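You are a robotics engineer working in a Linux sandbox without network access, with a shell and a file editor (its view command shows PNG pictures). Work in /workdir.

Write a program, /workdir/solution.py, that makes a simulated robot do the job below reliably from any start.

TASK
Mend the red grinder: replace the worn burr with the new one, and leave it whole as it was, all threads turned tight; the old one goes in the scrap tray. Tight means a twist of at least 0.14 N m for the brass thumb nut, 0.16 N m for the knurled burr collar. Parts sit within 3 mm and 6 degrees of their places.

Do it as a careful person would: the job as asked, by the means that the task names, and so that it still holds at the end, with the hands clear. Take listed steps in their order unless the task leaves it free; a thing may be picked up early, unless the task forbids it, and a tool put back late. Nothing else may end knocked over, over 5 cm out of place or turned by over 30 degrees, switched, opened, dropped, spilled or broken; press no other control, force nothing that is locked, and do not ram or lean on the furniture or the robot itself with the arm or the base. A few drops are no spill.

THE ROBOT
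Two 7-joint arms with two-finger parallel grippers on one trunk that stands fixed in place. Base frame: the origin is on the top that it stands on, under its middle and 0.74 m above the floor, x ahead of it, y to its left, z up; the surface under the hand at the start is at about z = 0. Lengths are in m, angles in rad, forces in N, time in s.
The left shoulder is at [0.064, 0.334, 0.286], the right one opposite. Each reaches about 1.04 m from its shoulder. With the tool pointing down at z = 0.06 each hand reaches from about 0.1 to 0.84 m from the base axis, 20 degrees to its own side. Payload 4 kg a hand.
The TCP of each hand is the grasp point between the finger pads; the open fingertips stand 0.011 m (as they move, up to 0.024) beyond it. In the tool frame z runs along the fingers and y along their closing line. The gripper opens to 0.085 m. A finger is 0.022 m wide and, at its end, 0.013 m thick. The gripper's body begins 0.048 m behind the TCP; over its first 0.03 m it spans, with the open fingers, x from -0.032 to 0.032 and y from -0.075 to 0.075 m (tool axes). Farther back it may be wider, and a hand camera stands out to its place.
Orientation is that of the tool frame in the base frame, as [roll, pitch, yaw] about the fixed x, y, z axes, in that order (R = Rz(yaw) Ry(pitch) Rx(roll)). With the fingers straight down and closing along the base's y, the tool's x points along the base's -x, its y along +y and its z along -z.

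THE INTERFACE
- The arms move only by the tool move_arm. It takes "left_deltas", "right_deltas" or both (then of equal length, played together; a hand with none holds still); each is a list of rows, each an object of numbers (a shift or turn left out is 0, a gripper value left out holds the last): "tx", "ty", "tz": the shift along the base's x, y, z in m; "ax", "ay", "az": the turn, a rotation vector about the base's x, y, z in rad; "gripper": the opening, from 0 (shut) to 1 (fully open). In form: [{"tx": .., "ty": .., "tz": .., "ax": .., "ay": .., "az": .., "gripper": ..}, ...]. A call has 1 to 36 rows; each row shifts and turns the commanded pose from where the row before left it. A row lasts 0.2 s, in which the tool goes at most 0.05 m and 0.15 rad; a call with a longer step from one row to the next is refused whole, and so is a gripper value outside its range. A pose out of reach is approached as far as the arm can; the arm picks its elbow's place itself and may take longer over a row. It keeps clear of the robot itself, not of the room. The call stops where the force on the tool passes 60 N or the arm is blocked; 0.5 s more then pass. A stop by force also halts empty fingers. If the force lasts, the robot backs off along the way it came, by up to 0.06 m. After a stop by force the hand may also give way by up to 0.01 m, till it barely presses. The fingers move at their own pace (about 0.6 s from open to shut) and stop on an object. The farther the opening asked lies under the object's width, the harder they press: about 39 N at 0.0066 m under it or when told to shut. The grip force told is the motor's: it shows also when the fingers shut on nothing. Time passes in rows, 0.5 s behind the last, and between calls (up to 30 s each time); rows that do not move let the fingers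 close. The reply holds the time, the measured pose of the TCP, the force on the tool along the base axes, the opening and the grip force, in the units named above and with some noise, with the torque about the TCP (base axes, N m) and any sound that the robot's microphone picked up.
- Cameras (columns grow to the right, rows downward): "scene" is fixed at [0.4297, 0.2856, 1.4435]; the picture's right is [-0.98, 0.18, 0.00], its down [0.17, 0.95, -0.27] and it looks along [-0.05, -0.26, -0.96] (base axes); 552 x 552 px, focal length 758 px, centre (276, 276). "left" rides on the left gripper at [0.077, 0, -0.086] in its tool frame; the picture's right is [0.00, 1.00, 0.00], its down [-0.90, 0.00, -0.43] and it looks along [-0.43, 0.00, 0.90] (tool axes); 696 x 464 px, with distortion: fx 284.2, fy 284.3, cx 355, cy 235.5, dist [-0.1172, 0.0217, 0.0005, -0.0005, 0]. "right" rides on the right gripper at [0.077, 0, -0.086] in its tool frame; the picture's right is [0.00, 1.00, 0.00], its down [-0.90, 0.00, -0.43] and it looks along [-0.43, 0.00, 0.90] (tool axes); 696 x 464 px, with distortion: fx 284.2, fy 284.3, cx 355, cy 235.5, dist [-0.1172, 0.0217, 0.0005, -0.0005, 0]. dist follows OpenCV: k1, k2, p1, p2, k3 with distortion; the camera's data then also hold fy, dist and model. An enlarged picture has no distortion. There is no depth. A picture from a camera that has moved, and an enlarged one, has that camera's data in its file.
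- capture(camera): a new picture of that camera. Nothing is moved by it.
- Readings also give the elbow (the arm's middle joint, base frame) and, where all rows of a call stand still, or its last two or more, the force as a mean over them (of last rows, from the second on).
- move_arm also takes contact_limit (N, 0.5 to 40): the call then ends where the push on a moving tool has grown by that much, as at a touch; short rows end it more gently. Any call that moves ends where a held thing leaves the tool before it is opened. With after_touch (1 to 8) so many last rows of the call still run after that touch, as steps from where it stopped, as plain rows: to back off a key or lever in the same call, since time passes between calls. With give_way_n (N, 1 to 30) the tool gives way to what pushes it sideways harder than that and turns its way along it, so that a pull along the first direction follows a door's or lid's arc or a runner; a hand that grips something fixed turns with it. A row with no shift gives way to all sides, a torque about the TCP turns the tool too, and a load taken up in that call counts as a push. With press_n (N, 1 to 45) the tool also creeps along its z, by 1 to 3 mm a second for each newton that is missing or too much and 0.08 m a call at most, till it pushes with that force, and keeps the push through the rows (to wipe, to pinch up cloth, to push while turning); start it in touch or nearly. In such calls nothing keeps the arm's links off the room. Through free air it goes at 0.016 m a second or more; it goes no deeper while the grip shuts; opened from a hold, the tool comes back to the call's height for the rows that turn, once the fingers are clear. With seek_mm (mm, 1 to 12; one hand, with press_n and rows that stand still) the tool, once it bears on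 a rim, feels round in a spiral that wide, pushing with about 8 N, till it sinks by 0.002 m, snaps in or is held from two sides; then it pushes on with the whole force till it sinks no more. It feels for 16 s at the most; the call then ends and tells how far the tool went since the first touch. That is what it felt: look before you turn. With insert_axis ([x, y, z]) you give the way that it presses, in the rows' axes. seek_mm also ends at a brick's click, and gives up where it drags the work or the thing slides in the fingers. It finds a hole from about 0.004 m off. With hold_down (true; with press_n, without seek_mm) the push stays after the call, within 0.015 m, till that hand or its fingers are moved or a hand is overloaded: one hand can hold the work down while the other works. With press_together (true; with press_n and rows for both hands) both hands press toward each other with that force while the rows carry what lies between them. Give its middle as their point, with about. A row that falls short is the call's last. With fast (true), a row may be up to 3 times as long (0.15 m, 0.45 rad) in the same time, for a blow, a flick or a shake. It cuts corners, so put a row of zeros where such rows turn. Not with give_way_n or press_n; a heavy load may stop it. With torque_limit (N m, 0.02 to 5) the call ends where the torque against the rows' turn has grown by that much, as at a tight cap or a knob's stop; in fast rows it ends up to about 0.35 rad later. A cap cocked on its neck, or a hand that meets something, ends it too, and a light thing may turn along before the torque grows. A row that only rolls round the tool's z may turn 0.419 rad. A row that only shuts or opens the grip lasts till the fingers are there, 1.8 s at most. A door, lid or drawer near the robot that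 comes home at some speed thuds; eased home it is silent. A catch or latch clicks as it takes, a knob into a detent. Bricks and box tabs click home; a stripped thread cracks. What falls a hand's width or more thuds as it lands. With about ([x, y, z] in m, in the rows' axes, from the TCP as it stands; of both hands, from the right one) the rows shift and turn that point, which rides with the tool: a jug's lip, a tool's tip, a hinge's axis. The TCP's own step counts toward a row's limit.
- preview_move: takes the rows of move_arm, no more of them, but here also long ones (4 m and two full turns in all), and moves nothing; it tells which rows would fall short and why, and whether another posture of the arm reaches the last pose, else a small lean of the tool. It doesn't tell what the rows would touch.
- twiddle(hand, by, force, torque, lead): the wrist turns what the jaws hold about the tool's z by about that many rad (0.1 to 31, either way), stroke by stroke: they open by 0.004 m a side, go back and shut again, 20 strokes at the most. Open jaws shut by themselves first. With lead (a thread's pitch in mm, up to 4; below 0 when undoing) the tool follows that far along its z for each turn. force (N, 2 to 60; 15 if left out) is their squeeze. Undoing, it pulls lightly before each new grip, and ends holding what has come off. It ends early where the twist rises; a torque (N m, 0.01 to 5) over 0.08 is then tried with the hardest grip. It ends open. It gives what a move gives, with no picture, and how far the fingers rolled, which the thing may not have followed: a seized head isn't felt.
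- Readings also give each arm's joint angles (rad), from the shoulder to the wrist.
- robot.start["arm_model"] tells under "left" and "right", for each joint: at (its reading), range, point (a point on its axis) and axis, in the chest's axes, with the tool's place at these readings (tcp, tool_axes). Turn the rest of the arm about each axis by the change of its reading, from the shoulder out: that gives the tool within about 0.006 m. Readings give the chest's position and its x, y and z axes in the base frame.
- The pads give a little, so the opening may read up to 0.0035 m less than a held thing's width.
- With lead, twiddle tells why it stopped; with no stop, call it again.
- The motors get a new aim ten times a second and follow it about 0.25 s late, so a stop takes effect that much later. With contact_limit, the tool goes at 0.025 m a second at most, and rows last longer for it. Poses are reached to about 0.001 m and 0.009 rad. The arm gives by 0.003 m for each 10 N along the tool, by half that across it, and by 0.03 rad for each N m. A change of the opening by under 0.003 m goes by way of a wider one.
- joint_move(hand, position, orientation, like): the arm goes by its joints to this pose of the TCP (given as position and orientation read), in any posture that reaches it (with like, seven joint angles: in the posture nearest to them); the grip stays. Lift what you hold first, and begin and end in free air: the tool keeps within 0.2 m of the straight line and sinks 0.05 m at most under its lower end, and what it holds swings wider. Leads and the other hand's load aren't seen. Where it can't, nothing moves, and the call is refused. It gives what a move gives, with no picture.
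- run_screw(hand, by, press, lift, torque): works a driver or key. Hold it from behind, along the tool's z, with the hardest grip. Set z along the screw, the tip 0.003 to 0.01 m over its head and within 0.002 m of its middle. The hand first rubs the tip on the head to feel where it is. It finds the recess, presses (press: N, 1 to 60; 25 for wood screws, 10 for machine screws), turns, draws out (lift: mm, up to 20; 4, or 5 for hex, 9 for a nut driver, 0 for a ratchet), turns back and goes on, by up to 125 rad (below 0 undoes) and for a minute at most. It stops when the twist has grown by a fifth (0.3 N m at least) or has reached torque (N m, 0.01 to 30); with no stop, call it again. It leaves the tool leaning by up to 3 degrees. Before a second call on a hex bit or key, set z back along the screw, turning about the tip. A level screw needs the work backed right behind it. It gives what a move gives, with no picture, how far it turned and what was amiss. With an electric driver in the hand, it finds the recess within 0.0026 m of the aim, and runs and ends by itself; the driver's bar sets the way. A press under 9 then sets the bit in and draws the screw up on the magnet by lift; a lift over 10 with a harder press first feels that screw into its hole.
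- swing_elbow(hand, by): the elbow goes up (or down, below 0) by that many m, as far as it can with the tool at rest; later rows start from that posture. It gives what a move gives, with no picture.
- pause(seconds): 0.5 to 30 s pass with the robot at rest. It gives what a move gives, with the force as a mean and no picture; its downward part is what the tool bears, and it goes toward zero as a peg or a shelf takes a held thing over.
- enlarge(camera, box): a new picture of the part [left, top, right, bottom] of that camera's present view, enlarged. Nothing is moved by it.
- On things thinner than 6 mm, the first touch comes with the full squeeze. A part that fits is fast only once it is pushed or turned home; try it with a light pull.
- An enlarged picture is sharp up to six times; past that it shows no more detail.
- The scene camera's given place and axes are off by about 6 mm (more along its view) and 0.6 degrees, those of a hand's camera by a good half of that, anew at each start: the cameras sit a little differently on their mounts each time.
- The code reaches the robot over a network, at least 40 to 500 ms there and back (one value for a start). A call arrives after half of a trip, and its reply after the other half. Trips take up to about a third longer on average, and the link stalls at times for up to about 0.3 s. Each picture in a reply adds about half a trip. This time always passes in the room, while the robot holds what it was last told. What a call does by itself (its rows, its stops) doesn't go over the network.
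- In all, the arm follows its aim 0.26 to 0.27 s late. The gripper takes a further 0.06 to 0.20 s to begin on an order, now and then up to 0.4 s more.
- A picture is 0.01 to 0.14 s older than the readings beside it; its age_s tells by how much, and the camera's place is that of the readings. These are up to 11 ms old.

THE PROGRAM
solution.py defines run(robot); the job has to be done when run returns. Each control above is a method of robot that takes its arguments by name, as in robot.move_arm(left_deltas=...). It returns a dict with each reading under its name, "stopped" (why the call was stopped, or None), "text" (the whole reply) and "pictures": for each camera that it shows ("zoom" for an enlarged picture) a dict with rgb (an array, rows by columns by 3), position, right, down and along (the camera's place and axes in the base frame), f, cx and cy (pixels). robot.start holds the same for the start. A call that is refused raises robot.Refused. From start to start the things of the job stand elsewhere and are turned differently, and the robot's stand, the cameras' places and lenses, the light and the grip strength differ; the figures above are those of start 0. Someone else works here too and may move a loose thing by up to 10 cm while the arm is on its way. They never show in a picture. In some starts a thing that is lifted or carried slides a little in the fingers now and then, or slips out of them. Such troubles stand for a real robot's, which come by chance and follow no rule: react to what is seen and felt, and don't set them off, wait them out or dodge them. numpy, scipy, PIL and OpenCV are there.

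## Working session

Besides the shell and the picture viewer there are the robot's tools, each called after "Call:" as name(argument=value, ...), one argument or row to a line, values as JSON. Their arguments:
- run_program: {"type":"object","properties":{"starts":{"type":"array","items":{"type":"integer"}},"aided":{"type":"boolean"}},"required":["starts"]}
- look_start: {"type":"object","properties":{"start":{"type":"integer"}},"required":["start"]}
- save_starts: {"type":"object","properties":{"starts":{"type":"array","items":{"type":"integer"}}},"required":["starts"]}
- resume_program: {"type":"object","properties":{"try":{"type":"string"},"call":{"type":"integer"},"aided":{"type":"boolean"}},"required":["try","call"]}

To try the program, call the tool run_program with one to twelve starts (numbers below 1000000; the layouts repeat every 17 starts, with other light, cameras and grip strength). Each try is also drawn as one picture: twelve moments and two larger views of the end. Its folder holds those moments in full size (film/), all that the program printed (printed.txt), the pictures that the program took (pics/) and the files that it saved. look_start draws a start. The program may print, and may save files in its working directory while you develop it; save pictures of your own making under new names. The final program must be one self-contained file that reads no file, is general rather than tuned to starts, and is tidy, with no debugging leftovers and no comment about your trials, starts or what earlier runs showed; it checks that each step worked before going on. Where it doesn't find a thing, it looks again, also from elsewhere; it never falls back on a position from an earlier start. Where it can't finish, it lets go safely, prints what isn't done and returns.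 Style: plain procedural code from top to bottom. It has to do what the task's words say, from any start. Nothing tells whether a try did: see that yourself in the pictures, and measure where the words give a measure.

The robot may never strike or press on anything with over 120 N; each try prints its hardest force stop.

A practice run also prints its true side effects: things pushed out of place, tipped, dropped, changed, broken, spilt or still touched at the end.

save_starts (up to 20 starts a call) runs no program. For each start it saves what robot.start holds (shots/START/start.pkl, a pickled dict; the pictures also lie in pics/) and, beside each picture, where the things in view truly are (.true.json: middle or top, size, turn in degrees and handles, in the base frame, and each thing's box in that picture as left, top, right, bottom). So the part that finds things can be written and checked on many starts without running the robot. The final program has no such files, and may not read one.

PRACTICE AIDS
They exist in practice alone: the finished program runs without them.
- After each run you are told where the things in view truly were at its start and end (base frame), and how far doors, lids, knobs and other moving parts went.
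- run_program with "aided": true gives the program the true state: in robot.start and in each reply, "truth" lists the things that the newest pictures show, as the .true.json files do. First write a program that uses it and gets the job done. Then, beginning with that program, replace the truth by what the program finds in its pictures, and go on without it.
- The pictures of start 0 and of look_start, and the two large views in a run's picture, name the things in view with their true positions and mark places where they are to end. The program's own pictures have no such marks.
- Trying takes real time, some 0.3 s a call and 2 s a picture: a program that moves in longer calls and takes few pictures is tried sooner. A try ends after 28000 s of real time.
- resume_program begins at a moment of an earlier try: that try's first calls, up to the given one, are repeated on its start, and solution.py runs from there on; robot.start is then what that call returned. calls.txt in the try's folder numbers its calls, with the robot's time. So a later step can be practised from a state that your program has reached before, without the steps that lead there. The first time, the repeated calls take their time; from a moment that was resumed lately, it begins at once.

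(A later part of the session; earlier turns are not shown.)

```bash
    return [row(step * PARTS[name]['lead'] * UP, step * UP)] * count


def regrip(name, height, yaw):
    """Let go of a part on the axis, roll the wrist to a yaw and grip again."""
    roll = yaw - arm['aim'][3]
    count = 1 + int(abs(roll) / 0.41)
    opening = (2 * PARTS[name]['radius'] + 0.014) / FULL_OPENING
    send([row((height - arm['aim'][2]) * UP), dict(gripper=opening), *[row(turn=roll / count * UP)] * count, {}])
    settle(np.r_[grinder_axis()[:2], height])
    set_opening(0)


def comes_free():
    """Pull lightly; true if the gripped part follows and lifts off its thread."""
    for _ in range(2):
        send([row(0.00125 * UP)] * 2 + [{}] * 3)
        if arm['reply']['right_mean force'][2] < -4.5:
            return False
    return feel(raised(arm['aim'], 0.01), step=0.002, limit=8)


def take_off(body):
    """Unscrew a part if it has a thread, and lift it clear of the grinder; true if it is held."""
    name, foot, _ = body
    part = PARTS[name]
    foot = np.r_[grinder_axis()[:2], foot[2] if foot[2] > part['seat'] + 0.0025 else part['seat']]
    pose = grip_pose((name, foot, UP), YAW_LOW if part['thread'] else YAW_EASY)
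    set_opening(wide_enough(name))
    go(np.r_[pose[:2], arm['aim'][2], pose[3:]], without=name)
    if not close_on(name, pose):
        back_off(name)
        return False
    height, start = pose[2], arm['at']
    for stroke in range(int(part['thread'] / 4) + 6 if part['thread'] else 0):
        if stroke:
            regrip(name, height, YAW_LOW)
        start = np.r_[arm['at'][:2], pose[2]] + (height - pose[2]) * UP
        send(turn_rows(name, 0.41, 10))
        if comes_free():
            break
        height = min(height + 4.1 * part['lead'], pose[2] + part['thread'] * part['lead'])
    else:
        if part['thread']:
            back_off(name)
            return False
    hold((name, foot + (height - pose[2]) * UP + (arm['at'] - start)[2] * UP, UP), arm['at'], arm['tool'].as_matrix())
    hang = arm['at'][2] - held_body(arm['at'], arm['tool'].as_matrix())[1][2]
    if not feel(raised(arm['aim'], stack_top() + 0.015 + hang - arm['aim'][2]), limit=10):
        let_go()
    return bool(arm['held'])


def seat(name):
    """Lower the held part onto its place, or onto the start of its thread; true if it is there."""
    part = PARTS[name]
    yaw = YAW_HIGH if part['thread'] else YAW_EASY
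    rest = part['seat'] + part['thread'] * part['lead']
    for _ in range(3):
        over_grinder(placing(stack_top() * UP, yaw)[2] + 0.02, yaw)
        body = see_held()
        if not body:
            return False
        pose = np.r_[arm['at'] + grinder_axis() + (part['entry'] + 0.003) * UP - body[1], yaw, 0]
        if feel(pose):
            settle(pose)
        feel(raised(arm['aim'], rest - part['entry'] - 0.008), step=0.0015, limit=4)
        body = see_held()
        if body and body[1][2] > rest + 0.0018:
            send([{}] * 3, press_n=6, seek_mm=4)
            body = see_held()
        if body and abs(body[1][2] - rest) < 0.002 and on_axis(body):
            return True
        if not feel(raised(arm['aim'], stack_top() + 0.015 - rest), limit=10):
            return True
    return False


def screw_down(name):
    """Turn a part down its thread and tighten it; true if it got tight at the thread's end."""
    part = PARTS[name]
    arm['held'], world['bodies'][name] = None, (name, grinder_axis() + part['seat'] * UP, UP)
    home = grip_pose(world['bodies'][name], YAW_HIGH)[2]
    turned, twists, tight = 0.0, None, False
    while turned < part['thread'] + 8 and not tight:
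        left = part['thread'] - turned
        if arm['aim'][3] < YAW_LOW + 0.1:
            regrip(name, home + max(left, 0) * part['lead'], YAW_HIGH)
        start = arm['aim'][3]
        room = start - YAW_LOW
        if twists is None:
            step, way = (0.4, min(room, left - 1.5)) if left > 2 else (0.08, min(room, 2.8))
            count = int(np.ceil(way / step))
            if not send(turn_rows(name, -way / count, count), torque_limit=0.2):
                twists = []
        else:
            send(turn_rows(name, -0.02, 1))
            twists.append(arm['reply']['right_ft_torque'][2])
            tight = (len(twists) > 1 and twists[-1] > TIGHT and twists[-2] + twists[-1] > 2 * TIGHT_ENOUGH
                     or len(twists) > 25 and np.mean(twists[-10:]) > TIGHT_ENOUGH)
            if len(twists) > 4 and np.mean(twists[-4:]) < 0.08:
                twists = None
        turned += max(start - arm['aim'][3], 0.02)
    back_off(name)
    return tight and turned > part['thread'] - 4


def stands_on_table(body):
    return tilt(body) < 0.07 and span(body)[0] < 0.003


def remove(name):
    """Take a part off the grinder, and see it standing on the table or, if worn, lying in the tray."""
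    for _ in range(12):
        try:
            body = find(name)
            if on_axis(body):
                take_off(body)
            elif name == 'worn burr':
                if in_tray(middle(body)) and span(body)[0] < 0.015:
                    return
                pick(body, upright_grips(body)[0])
            elif stands_on_table(body):
                return
            else:
                turn_up(body)
            if arm['held']:
                scrap() if name == 'worn burr' else park()
        except Slipped:
            print(f'The {name} slipped out of the fingers.')
    raise Stuck(f'the {name} could not be taken off and put away')


def fit(name):
    """Put a part on the grinder, tighten it if it has a thread, and see that it sits right."""
    part, fast = PARTS[name], False
    for _ in range(12):
        try:
            body = find(name)
            if on_axis(body):
                if (fast or not part['thread']) and abs(body[1][2] - part['seat']) < 0.0028 and tilt(body) < 0.07:
                    world['bodies'][name] = (name, grinder_axis() + part['seat'] * UP, UP)
                    return
                take_off(body)
            elif tilt(body) < 0.07:
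                pick(body, upright_grips(body)[0])
            else:
                turn_up(body)
            fast = False
            if arm['held'] and not seat(name):
                park()
            elif arm['held'] and part['thread']:
                fast = screw_down(name)
            elif arm['held']:
                let_go()
        except Slipped:
            print(f'The {name} slipped out of the fingers.')
    raise Stuck(f'the {name} could not be fitted')


# ---------------------------------------------------------------- the job

def begin(robot):
    """Take stock of the robot, and move the left arm out of the way."""
    start = robot.start
    lens = start['pictures']['right']
    for record in (arm, camera, world):
        record.clear()
    note(start)
    aim(arm['at'], arm['tool'])
    arm.update(robot=robot, held=None,
               shoulder=np.add(start['chest position'], start['arm_model']['right']['point'][0]))
    camera.update(lens=lens, mount=np.zeros(6), bias=np.zeros(3),
                  offset=arm['tool'].inv().apply(lens['position'] - arm['at']),
                  axes=arm['tool'].inv().as_matrix() @ given_axes(lens))
    assembled = ('grinder', 'worn burr', 'nut', 'collar', 'funnel')
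    world.update(bodies={name: (name, np.r_[HOME[:2], PARTS[name]['seat']], UP) for name in assembled},
                 table=apart(CELLS, np.array([0.25, -0.1])) < 0.3, clutter=[])
    way = LEFT_REST - start['left_position']
    count = 1 + int(np.linalg.norm(way) / 0.045)
    note(robot.move_arm(left_deltas=[row(way / count)] * count))
    go_home()


def withdraw():
    """Set down whatever is still held, and take the open hand up and away."""
    try:
        if arm['held']:
            park()
    except (Slipped, Stuck, arm['robot'].Refused):
        if arm['held']:
            feel(raised(arm['aim'], -arm['aim'][2]), limit=3)
    arm['held'] = None
    set_opening(FULL_OPENING)
    move(raised(arm['aim'], max(HIGH + 0.05 - arm['aim'][2], 0)))


def run(robot):
    steps = [('take off the', remove, name) for name in ('funnel', 'collar', 'nut', 'worn burr')]
    steps += [('fit the', fit, name) for name in ('new burr', 'nut', 'collar', 'funnel')]
    steps += [('check the', remove, 'worn burr')]
    try:
        begin(robot)
        survey()
        while steps:
            _, action, name = steps[0]
            action(name)
            steps.pop(0)
        print('The grinder is mended, and the worn burr is in the scrap tray.')
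    except (Stuck, robot.Refused) as reason:
        print(f'Stopped: {reason}. Not done:', ', '.join(f'{words} {name}' for words, _, name in steps))
    withdraw()
E
cat > dev.py <<'E'


# ======== development hooks ========
import sys, time, pickle, traceback
_LOG=[]; _T0=time.time(); _S=dict(truth={},minelbow=9,depth=0,n={})
_FULL={'funnel':'bean funnel','collar':'knurled burr collar','nut':'brass thumb nut','new burr':'new burr','worn burr':'worn burr'}
def _f(v):
    if isinstance(v,tuple) and len(v)==3 and isinstance(v[0],str): return f"<{v[0]} {np.round(v[1]*1000,1).tolist()} t{np.degrees(tilt(v)):.0f}>"
    if isinstance(v,np.ndarray): return str(np.round(v,3).tolist())
    if isinstance(v,(float,np.floating)): return f'{v:.3f}'
    if isinstance(v,dict): return '{}'
    if isinstance(v,(list,tuple)): return '['+','.join(_f(x) for x in v[:3])+']'
    return str(v)
def _p(*a): print(f"{_S.get('calls',0):4d} {arm['reply']['time_s'] if 'reply' in arm else 0:6.1f}",' '*_S['depth'],*a,flush=True)
def _wrap(name):
    fn=globals()[name]
    def w(*a,**k):
        _p('>',name,*map(_f,a)); _S['depth']+=1
        try: r=fn(*a,**k)
        finally: _S['depth']-=1
        if r is not None: _p('<',name,_f(r))
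        return r
    globals()[name]=w
for _n in 'remove fit find search take_off seat screw_down pick park scrap turn_up free_spot go_home find_grinder find_tray calibrate withdraw'.split(): _wrap(_n)
_locate=locate
def locate(picture,guesses,others,slack,reach,heights=(0,)):
    t=time.process_time(); bodies,score=_locate(picture,guesses,others,slack,reach,heights)
    b=bodies[0]; s=''; tr=_S['truth'].get(_FULL.get(b[0]))
    if tr: s=f"err {np.round(1000*(middle(b)-tr['centre']),1).tolist()} t{tr['tilt']}"
    _LOG[-1].setdefault('fits',[]).append((bodies,others,score))
    _p(f"  {sys._getframe(1).f_code.co_name} #{len(_LOG)-1} {score:.2f}",_f(b),s,f'{time.process_time()-t:.1f}s')
    return bodies,score
_develop=develop
def develop(picture):
    p=_develop(picture); _LOG.append({k:v for k,v in p.items() if k not in('gx','gy','ways')}); _LOG[-1].update(rgb=cv2.imencode('.png',p['rgb'])[1],truth=dict(_S['truth']),call=_S['calls']); return p
_right_colour=right_colour
def right_colour(picture,body):
    points=outline(picture,[body])[0]; r=_right_colour(picture,body)
    _p('  colour',body[0],_f(np.median(tints(sample(picture['rgb'],project(picture,(points+points.mean(0))/2)[None])[0]),0)-world['tint']),r); return r
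class _Robot:
    def __init__(s,r): s.r=r; s.start=r.start; s.Refused=r.Refused
    def __getattr__(s,n):
        def call(**k):
            _S['calls']=_S.get('calls',0)+1
            if n=='move_arm' and 'right_deltas' in k: k=_sabotage(k)
            r=getattr(s.r,n)(**k)
            for t in r.get('truth',[]): _S['truth'][t['name']]=t
            if 'right_elbow' in r: _S['minelbow']=min(_S['minelbow'],r['right_elbow'][2])
            if n=='preview_move':
                if 'short' in r['text']: _p('  preview',r['text'][28:110])
            elif n in('move_arm','joint_move'):
                extra=[l[:140] for l in r['text'].split('\n') if not l.startswith(('left_','right_','chest','time_s')) and 'joints allow' not in l and 'head pan' not in l and l.strip()]
                who=sys._getframe(1)
                while who.f_code.co_name in('send','move','<genexpr>','feel'): who=who.f_back
                who=who.f_code.co_name
                if extra or who in('screw_down','comes_free','close_on','seat'): _p(' ',who,r['right_position'],'F',r.get('right_mean force',r['right_force']),'M',r['right_ft_torque'][2],'o',r['right_opening'],'j7',r['right_joint angles'][6],*extra)
            return r
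        return call
def _sabotage(k): return k
_run=run
def run(robot):
    out=sys.stdout; sys.stdout=open('out.txt','w')
    try: _run(_Robot(robot))
    except Exception: traceback.print_exc(file=sys.stdout)
    _p('END minelbow',_S['minelbow'],'wall',int(time.time()-_T0),'mount',_f(camera['mount']*1000),'bias',_f(camera['bias']*1000),_f(camera['offset']*1000),'heading',np.degrees(world.get('heading',0)))
    pickle.dump(dict(log=_LOG,world=world,camera=camera),open('log2.pkl','wb')); sys.stdout.close(); sys.stdout=out
    L=open('out.txt').read().split('\n'); print('\n'.join([l for l in L if l.startswith(('The ','Stopped','Traceback','DROP'))]+[x[:200] for x in L[-3:-1]]))
E
cat main.py dev.py > solution.py && python3 -c "import solution" && wc main.py
```

```text
 1262  6826 56324 main.py
```

```bash
cd /workdir && ls && wc -l main.py dev.py solution.py && sed -n 1,420p main.py
```

```text
dat.py
dev.py
lib0.py
logs.py
main.py
mont.py
mounts.pkl
ortho0.py
pics
runs
shots
skel.py
solution.py
start0
sur.py
t1.py
t10.py
t2.py
t3.py
t4.py
t5.py
t6.py
t7.py
t8.py
t9.py
v
vis.py
  1262 main.py
    67 dev.py
  1329 solution.py
  2658 total
"""Replace the worn burr of the red grinder.

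The right hand does the work and its camera does the looking. Every part is a solid of
revolution, found by laying its outline over the edges of a picture.

A body is (name, foot, axis): a part, the middle of its underside, and the way to its top.
A pose is (x, y, z, yaw, lean) of the hand; lean turns it about the closing line, camera up.
"""
import cv2
import numpy as np
from scipy.spatial.transform import Rotation


class Slipped(Exception):
    """The held part has left the fingers."""


class Stuck(Exception):
    """The job can't go on."""


def describe(profile, rims, lying=(), waist=(0, 0), seat=0, entry=0, pitch=0, turns=0):
    """A part, from its measures in mm.

    profile: (radius, height) corners of half its section; rims: which corners are sharp;
    lying: (tilt in degrees, height of the middle) of the ways it rests on its side;
    waist: the heights between which it is gripped; seat: height of its foot when fitted;
    entry: height of its foot where it first meets the grinder; pitch, turns: its thread.
    """
    inside = np.zeros((800, 280), np.uint8)
    cv2.fillPoly(inside, [np.round(np.array(profile) * 4).astype(np.int32)], 1)
    profile = np.array(profile) / 1000
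    return dict(profile=profile, rims=rims, inside=cv2.erode(inside, np.ones((5, 5), np.uint8)) > 0,
                radius=profile[:, 0].max(), height=profile[:, 1].max(), lying=lying,
                waist=np.array(waist) / 1000, seat=seat / 1000, entry=entry / 1000,
                lead=pitch / 1000 / (2 * np.pi), thread=turns * 2 * np.pi)


BURR = describe([(5.6, 0), (17, 0), (17, 6.5), (10, 24), (4.3, 24), (4.3, 1.3)], [0, 1, 3, 4],
                lying=[(115, 14)], waist=(3, 4), seat=152, entry=186)
PARTS = {
    'grinder': describe([(0, 130), (39.8, 130), (39.8, 140), (23, 140), (23, 149), (20.9, 152), (4, 152),
                         (4, 174), (3, 174), (3, 185), (2.4, 186), (0, 186)], [2, 3, 5, 10]),
    'worn burr': BURR,
    'new burr': BURR,
    'nut': describe([(3, 0), (7, 0), (7, 3), (10.3, 3), (10.3, 13), (9, 15), (0, 15), (0, 12), (3, 12)],
                    [0, 1, 3, 5], lying=[(90, 10.4)], waist=(7, 9), seat=176, entry=186, pitch=1, turns=6),
    'collar': describe([(23.5, 0), (29, 0), (30, 1.5), (30, 64.5), (29, 66), (22.5, 66), (19, 56), (14, 33),
                        (23.5, 13)], [0, 1, 4, 5], lying=[(90, 30)], waist=(21, 45), seat=140, entry=153,
                       pitch=1.5, turns=2),
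    'funnel': describe([(16.9, 0), (19, 0), (20.6, 4), (20.6, 11), (25, 11), (30, 27), (30, 56), (27.7, 56),
                        (27.7, 28), (16.5, 9)], [0, 1, 4, 6, 7], lying=[(90, 30), (73, 29)], waist=(36, 38),
                       seat=195, entry=206),
}
GRINDER_TOP, GRINDER_BASE = 0.140, 0.014
BASE_SIZE, BASE_AHEAD = np.array([0.187, 0.120]), 0.032
TRAY_SIZE, TRAY_RIM, TRAY_FLOOR = np.array([0.130, 0.100]), 0.028, 0.004
TIGHT, TIGHT_ENOUGH = 0.30, 0.22  # N m: the twist aimed at, and the least if the fingers slide first

UP = np.array([0.0, 0.0, 1.0])
FULL_OPENING = 0.085
HIGH = 0.33  # the hand passes over everything at this height
YAW_LOW, YAW_EASY, YAW_HIGH = -4.65, -2.4, -0.55  # the wrist's range, for the hand pointing down
YAWS = np.linspace(-4.2, -0.6, 13)
LEANS = np.radians([48, -38])
HOME = np.array([0.38, -0.2, 0.45, -np.pi / 2, 0])
HOME_POSTURE = [0.4, 0.2, 0, 1.4, 0, 1.6, 1.1]
LEFT_REST = np.array([0.27, 0.45, 0.45])
CELL = 0.0025
CELLS = np.dstack(np.meshgrid(np.arange(-0.15, 0.9, CELL), np.arange(-0.8, 0.55, CELL), [0.0], indexing='ij'))

# How far a fit may stray from its guess: shifts along, then turns about x, y, z.
STANDING = np.array([0.003, 0.003, 0.0005, 0.003, 0.003, 0.01])
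RESTING = np.array([0.003, 0.003, 0.0005, 0.03, 0.03, 0.3])
PROPPED = np.array([0.005, 0.005, 0.006, 0.3, 0.3, 0.3])
SLIDING = np.array([0.0007, 0.0007, 0.004, 0.04, 0.04, 0.01])
MOUNTING = np.array([0.004, 0.004, 0.006, 0.006, 0.006, 0.006])
FOUND = 0.5  # the share of an outline that must lie on edges

arm = {}     # the robot, its last reply, the pose it is aimed at and what it holds
camera = {}  # the hand camera's lens and its place on the hand
world = {}   # the bodies, the tray, the grinder's heading and a map of the table


# ---------------------------------------------------------------- geometry

def unit(vector):
    return vector / np.maximum(np.linalg.norm(vector, axis=-1, keepdims=True), 1e-9)


def level(angle):
    """The level direction at this angle from x."""
    return np.array([np.cos(angle), np.sin(angle), 0])


def apart(a, b):
    """Distance seen from above."""
    return np.linalg.norm(a[..., :2] - b[..., :2], axis=-1)


def grid(reach, step, heights=(0,)):
    """Shifts that fill a disc, at each of the heights."""
    line = np.arange(-round(reach / step), round(reach / step) + 1) * step
    return np.array([(x, y, z) for x in line for y in line if np.hypot(x, y) < reach * 1.02 for z in heights])


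def within(points, centre, angle, size):
    """Which points lie over a rectangle."""
    sides = np.column_stack([level(angle), level(angle + np.pi / 2)])
    return (np.abs((points - centre) @ sides) < size / 2).all(-1)


def middle(body):
    name, foot, axis = body
    return foot + axis * PARTS[name]['height'] / 2


def tilt(body):
    return np.arccos(np.clip(body[2][2], -1, 1))


def span(body):
    """The heights of a body's lowest and highest point."""
    name, foot, axis = body
    radii, heights = PARTS[name]['profile'].T
    centres, sag = foot[2] + heights * axis[2], radii * np.hypot(*axis[:2])
    return (centres - sag).min(), (centres + sag).max()


def girth(body):
    """The radius of a body seen from above."""
    part = PARTS[body[0]]
    return np.hypot(part['radius'], part['height'] / 2 * np.sin(tilt(body)))


def rest_poses(name, point):
    """The ways in which a part can rest on a level surface at this point."""
    part = PARTS[name]
    poses = [(UP, part['height'] / 2), (-UP, part['height'] / 2)]
    for degrees, height in part['lying']:
        poses += [(np.sin(np.radians(degrees)) * level(heading) + np.cos(np.radians(degrees)) * UP, height / 1000)
                  for heading in np.arange(0, 2 * np.pi, 0.0027 / part['radius'])]
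    return [[(name, point + height * UP - axis * part['height'] / 2, axis)] for axis, height in poses]


def attitude(poses):
    return Rotation.from_euler('yz', np.stack([poses[..., 4] + np.pi, poses[..., 3]], -1))


def raised(pose, by):
    return pose + [0, 0, by, 0, 0]


def fingertip(opening):
    """How far the fingertips stand beyond the TCP."""
    return np.interp(opening, [0.021, 0.034, 0.047, 0.061, 0.085], [0.0243, 0.0232, 0.0217, 0.0187, 0.0107])


# ---------------------------------------------------------------- pictures

def project(picture, points):
    seen = (points - picture['eye']) @ picture['axes']
    plane = seen[..., :2] / np.maximum(seen[..., 2:], 1e-3)
    if 'dist' in picture:
        square = np.minimum((plane ** 2).sum(-1, keepdims=True), 9)
        plane = plane * (1 + picture['dist'][0] * square + picture['dist'][1] * square ** 2)
    return plane * picture['f'] + [picture['cx'], picture['cy']]


def pixel_size(picture, points):
    return (points - picture['eye']) @ picture['axes'][:, 2] / picture['f']


def sample(image, pixels):
    pixels = pixels.astype(np.float32)
    return cv2.remap(image, pixels[..., 0], pixels[..., 1], cv2.INTER_LINEAR)


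def given_axes(picture):
    return np.column_stack([picture['right'], picture['down'], picture['along']])


def placed(picture, mount):
    """The picture with the places of the hand and of the camera, which sits off by mount."""
    axes = given_axes(picture)
    position, tool = picture['position'] - camera['bias'], axes @ camera['axes'].T
    return dict(picture, eye=position + axes @ mount[:3], axes=axes @ Rotation.from_rotvec(mount[3:]).as_matrix(),
                tcp=position - tool @ camera['offset'], tool=tool)


def develop(picture):
    """Add the slopes of the picture and the directions of its edges, as doubled angles."""
    image = cv2.GaussianBlur(picture['rgb'].astype(np.float32), (0, 0), 1.3)
    gx, gy = cv2.Sobel(image, -1, 1, 0, scale=0.125), cv2.Sobel(image, -1, 0, 1, scale=0.125)
    grain = max(2.2 * np.median(np.hypot(gx, gy).max(2)), 0.35)
    edges = cv2.Canny((gx * 100).astype(np.int16), (gy * 100).astype(np.int16), 100 * grain, 160 * grain,
                      L2gradient=True) > 0
    ways = unit(np.dstack([(gx * gx - gy * gy).sum(2), (2 * gx * gy).sum(2)])) * edges[..., None]
    return dict(placed(picture, camera['mount']), gx=gx, gy=gy, grain=grain, ways=ways.astype(np.float32),
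                opening=arm['reply']['right_opening'])


def capture():
    return develop(arm['robot'].capture(camera='right')['pictures']['right'])


def zoom(point, radius):
    """An enlarged picture of the ball about this point."""
    view = dict(camera['lens'], eye=arm['at'] + arm['tool'].apply(camera['offset']),
                axes=arm['tool'].as_matrix() @ camera['axes'])
    size = np.array(view['rgb'].shape[1::-1])
    half = np.clip(1.1 * radius / pixel_size(view, point), size[1] / 12, size[1] / 2)
    centre = np.clip(project(view, point), half, size - half)
    box = [int(corner) for corner in (*(centre - half), *(centre + half))]
    return develop(arm['robot'].enlarge(camera='right', box=box)['pictures']['zoom'])


def in_view(picture, points):
    """Which points are in the picture and not behind the gripper."""
    pixels = project(picture, points)
    seen = ((pixels > 2) & (pixels < np.array(picture['rgb'].shape[1::-1]) - 3)).all(-1)
    eye = (picture['eye'] - picture['tcp']) @ picture['tool']
    rays = (points - picture['eye']) @ picture['tool']
    for plane in (0.013, 0, -0.013):
        part = (eye[0] - plane) / np.maximum(-rays[..., 0], 1e-6)
        out = np.abs(eye[1] + part * rays[..., 1]) - picture['opening'] / 2
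        depth = eye[2] + part * rays[..., 2]
        finger = ((depth < fingertip(picture['opening']) + 0.002) & (out > -0.001)
                  & (out < 0.016 + np.maximum(0, 0.005 - depth)))
        seen &= ~((part < 1) & (finger | (depth < -0.028)))
    return seen


# ---------------------------------------------------------------- fitting outlines to edges

def hidden(points, eye, bodies):
    """Which points have one of the bodies between them and the eye."""
    rays = points[:, None] + unit(eye - points)[:, None] * np.arange(0.001, 0.13, 0.0012)[:, None]
    blocked = np.zeros(len(points), bool)
    for name, foot, axis in bodies:
        height = (rays - foot) @ axis
        radius = np.sqrt(np.abs(((rays - foot) ** 2).sum(-1) - height ** 2))
        row, column = np.clip(height * 4000 + 0.5, 0, 799), np.clip(radius * 4000 + 0.5, 0, 279)
        blocked |= (PARTS[name]['inside'][row.astype(int), column.astype(int)] & (height > 0)).any(1)
    return blocked


def outline(picture, bodies, others=()):
    """Points and tangents along the rims and the contour of the bodies, as far as they show."""
    points, tangents = [], []
    for name, foot, axis in bodies:
        part = PARTS[name]
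        step = 0.001 + part['radius'] / 25
        eye_height = (picture['eye'] - foot) @ axis
        toward = picture['eye'] - foot - eye_height * axis
        eye_radius, toward = np.linalg.norm(toward), unit(toward)
        across = np.cross(axis, toward)
        faces = np.roll(part['profile'], -1, 0) - part['profile']
        for i, (radius, height) in enumerate(part['profile']):
            angles = np.linspace(0, 2 * np.pi, int(2 * np.pi * radius / step), endpoint=False)
            below, above = [rise * (eye_radius * np.cos(angles) - radius) > flare * (eye_height - height)
                            for flare, rise in (faces[i - 1], faces[i])]
            convex = faces[i - 1, 0] * faces[i, 1] > faces[i - 1, 1] * faces[i, 0]
            angles = angles[below | above if i in part['rims'] else (below ^ above) & convex][:, None]
            points.append(foot + height * axis + radius * (np.cos(angles) * toward + np.sin(angles) * across))
            tangents.append(np.cos(angles) * across - np.sin(angles) * toward)
            flare, rise = faces[i]
            grazing = (radius + flare / rise * (eye_height - height)) / eye_radius if rise > step else 1
            for side in (-1, 1) if abs(grazing) < 1 else ():
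                out = grazing * toward + side * np.sqrt(1 - grazing ** 2) * across
                line, count = rise * axis + flare * out, int(rise / step)
                points.append(foot + height * axis + radius * out + np.outer((np.arange(count) + 0.5) / count, line))
                tangents.append(np.tile(unit(line), (count, 1)))
    points, tangents = np.vstack(points), np.vstack(tangents)
    seen = in_view(picture, points) & ~hidden(points, picture['eye'], [*bodies, *others])
    return points[seen], tangents[seen]


def normals(picture, points, tangents):
    return unit(project(picture, points + 1e-4 * tangents) - project(picture, points))[:, ::-1] * [1, -1]


def spread(picture, point, tolerance):
    """The directions of the edges, widened by a tolerance in metres at this point."""
    width = max(1.0, tolerance / pixel_size(picture, point))
    field = cv2.GaussianBlur(picture['ways'], (0, 0), width) * (2.5 * width)
    return (field / np.maximum(np.linalg.norm(field, axis=2, keepdims=True), 1)).astype(np.float32)


def support(picture, field, points, tangents, shifts):
    """For each shift, the share of the outline that runs along edges."""
    x, y = normals(picture, points, tangents).T
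    ways = np.column_stack([x * x - y * y, 2 * x * y])
    return (sample(field, project(picture, points + shifts[:, None])) * ways).sum(2).mean(1)


def trace(picture, points, tangents, reach):
    """The outline's points that have an edge within reach, with that edge's pixel and normal."""
    pixels, normal = project(picture, points), normals(picture, points, tangents)
    reach = max(2.5, reach / pixel_size(picture, points[0]))
    steps = np.linspace(-reach, reach, 41)
    lines = pixels[:, None] + normal[:, None] * steps[:, None]
    gx, gy = sample(picture['gx'], lines), sample(picture['gy'], lines)
    x, y = normal.T[..., None, None]
    across, along = np.linalg.norm(gx * x + gy * y, axis=2), np.linalg.norm(gy * x - gx * y, axis=2)
    peaks = (across >= np.roll(across, 1, 1)) & (across >= np.roll(across, -1, 1))
    peaks &= (across > 1.5 * picture['grain']) & (across > 2 * along) & (np.abs(steps) < reach)
    merit = peaks * np.sqrt(across) * np.exp(-1.5 * (steps / reach) ** 2)
    found = merit.max(1) > 0
    return points[found], (pixels + normal * steps[merit.argmax(1)][:, None])[found], normal[found]


def misses(picture, points, pixels, normal):
    """How far, in metres, the points lie from their edges."""
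    return ((project(picture, points) - pixels) * normal).sum(1) * pixel_size(picture, points)


def adjust(misses_of, unknowns, slack, rounds=6):
    """Robust least squares, with each unknown expected within its slack of zero."""
    for _ in range(rounds):
        miss = misses_of(unknowns)
        slope = np.column_stack([(misses_of(unknowns + 1e-5 * one) - miss) / 1e-5 for one in np.eye(len(slack))])
        weight = 1 / (1 + (miss / 0.0003) ** 2) / 0.0008 ** 2
        unknowns = unknowns - np.linalg.solve(slope.T @ (weight[:, None] * slope) + np.diag(slack ** -2),
                                              slope.T @ (weight * miss) + unknowns / slack ** 2)
    return unknowns


def refine(picture, bodies, others, slack, reach):
    """Shift and turn the bodies, as one, until their outline lies on the edges."""
    pivot, motion, moved = middle(bodies[0]), np.zeros(6), bodies

    def carried(arms, by):
        return Rotation.from_rotvec(by[3:]).apply(arms) + pivot + by[:3]

    for reach in (reach, 0.6 * reach, 0.0006):
        points, tangents = outline(picture, moved, others)
        if len(points) < 20:
            break
        points, pixels, normal = trace(picture, points, tangents, reach)
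        if len(points) < 10:
            break
        arms = Rotation.from_rotvec(-motion[3:]).apply(points - pivot - motion[:3])
        motion = adjust(lambda by: misses(picture, carried(arms, by), pixels, normal), motion, slack)
        moved = [(name, carried(foot - pivot, motion), Rotation.from_rotvec(motion[3:]).apply(axis))
                 for name, foot, axis in bodies]
    return moved


def locate(picture, guesses, others, slack, reach, heights=(0,)):
    """Fit each guess (a list of bodies) within reach of its place; give the best and its score."""
    step = np.clip(reach / 10, 0.001, 0.003)
    shifts, point = grid(reach, step, heights), middle(guesses[0][0])
    field, rough = spread(picture, point, 0.55 * step), []
    for bodies in guesses:
        points, tangents = outline(picture, bodies, others)
        if len(points) >= 20:
            thin = 1 + len(points) // 150
            scores = support(picture, field, points[::thin], tangents[::thin], shifts)
            shifted = [(name, foot + shifts[scores.argmax()], axis) for name, foot, axis in bodies]
            rough.append(((scores.max() - 0.25) * len(points), shifted))
    field, fine = spread(picture, point, 0.0004), [(-np.inf, guesses[0], 0.0)]
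    for _, bodies in sorted(rough, key=lambda entry: -entry[0])[:6]:
        bodies = refine(picture, bodies, others, slack, max(step, 0.0012))
        points, tangents = outline(picture, bodies, others)
        if len(points) >= 20:
            score = support(picture, field, points, tangents, np.zeros((1, 3)))[0]
            fine.append(((score - 0.25) * len(points), bodies, score))
    return max(fine, key=lambda entry: entry[0])[1:]


# ---------------------------------------------------------------- colours and the table from above

def tints(rgb):
    """Brightness, redness and yellowness on a log scale, so that light only adds to them."""
    red, green, blue = np.moveaxis(np.log(rgb + 3.0), -1, 0)
    return np.stack([(red + green + blue) / 3, red - green, green - blue], -1).astype(np.float32)


def overhead(picture, height):
    """The tints at this height over each cell, measured from the table's, and which cells show."""
    points = CELLS + height * UP
    seen = in_view(picture, points)
    tint = sample(tints(cv2.GaussianBlur(picture['rgb'].astype(np.float32), (0, 0), 1)), project(picture, points))
    table = seen & world['table']
    table_tint = np.median(tint[table if table.any() else seen], 0)
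    world.setdefault('tint', table_tint)
    return tint - table_tint, seen


def right_colour(picture, body):
    """Tell brass, rust and the grey metals apart."""
    points = outline(picture, [body])[0]
    inner = project(picture, (points + points.mean(0)) / 2)[None]
    _, red, yellow = np.median(tints(sample(picture['rgb'], inner)[0]), 0) - world['tint']
    if body[0] == 'nut':
        return yellow > 0.35
    return red > 0.35 if body[0] == 'worn burr' else red < 0.35


def disc(radius):
    size = 2 * int(radius / CELL) + 1
    return cv2.getStructuringElement(cv2.MORPH_ELLIPSE, (size, size))


def morph(mask, operation, radius):
    return cv2.morphologyEx(mask.astype(np.uint8), operation, disc(radius)) > 0


def patches(mask, least_area):
    """The connected parts of a mask, largest first."""
    _, labels, stats, _ = cv2.connectedComponentsWithStats(mask.astype(np.uint8))
    areas = stats[:, cv2.CC_STAT_AREA] * CELL ** 2
    return [labels == i for i in np.argsort(-areas) if i and areas[i] > least_area]


def texture(tint):
    """For each cell the strength of an edge there, its direction, and whether it is bare table."""
    gx, gy = [cv2.Sobel(tint[..., 0], -1, *order, scale=0.125) for order in ((1, 0), (0, 1))]
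    strength = np.clip((np.hypot(gx, gy) - 0.012) / 0.03, 0, 1)
```

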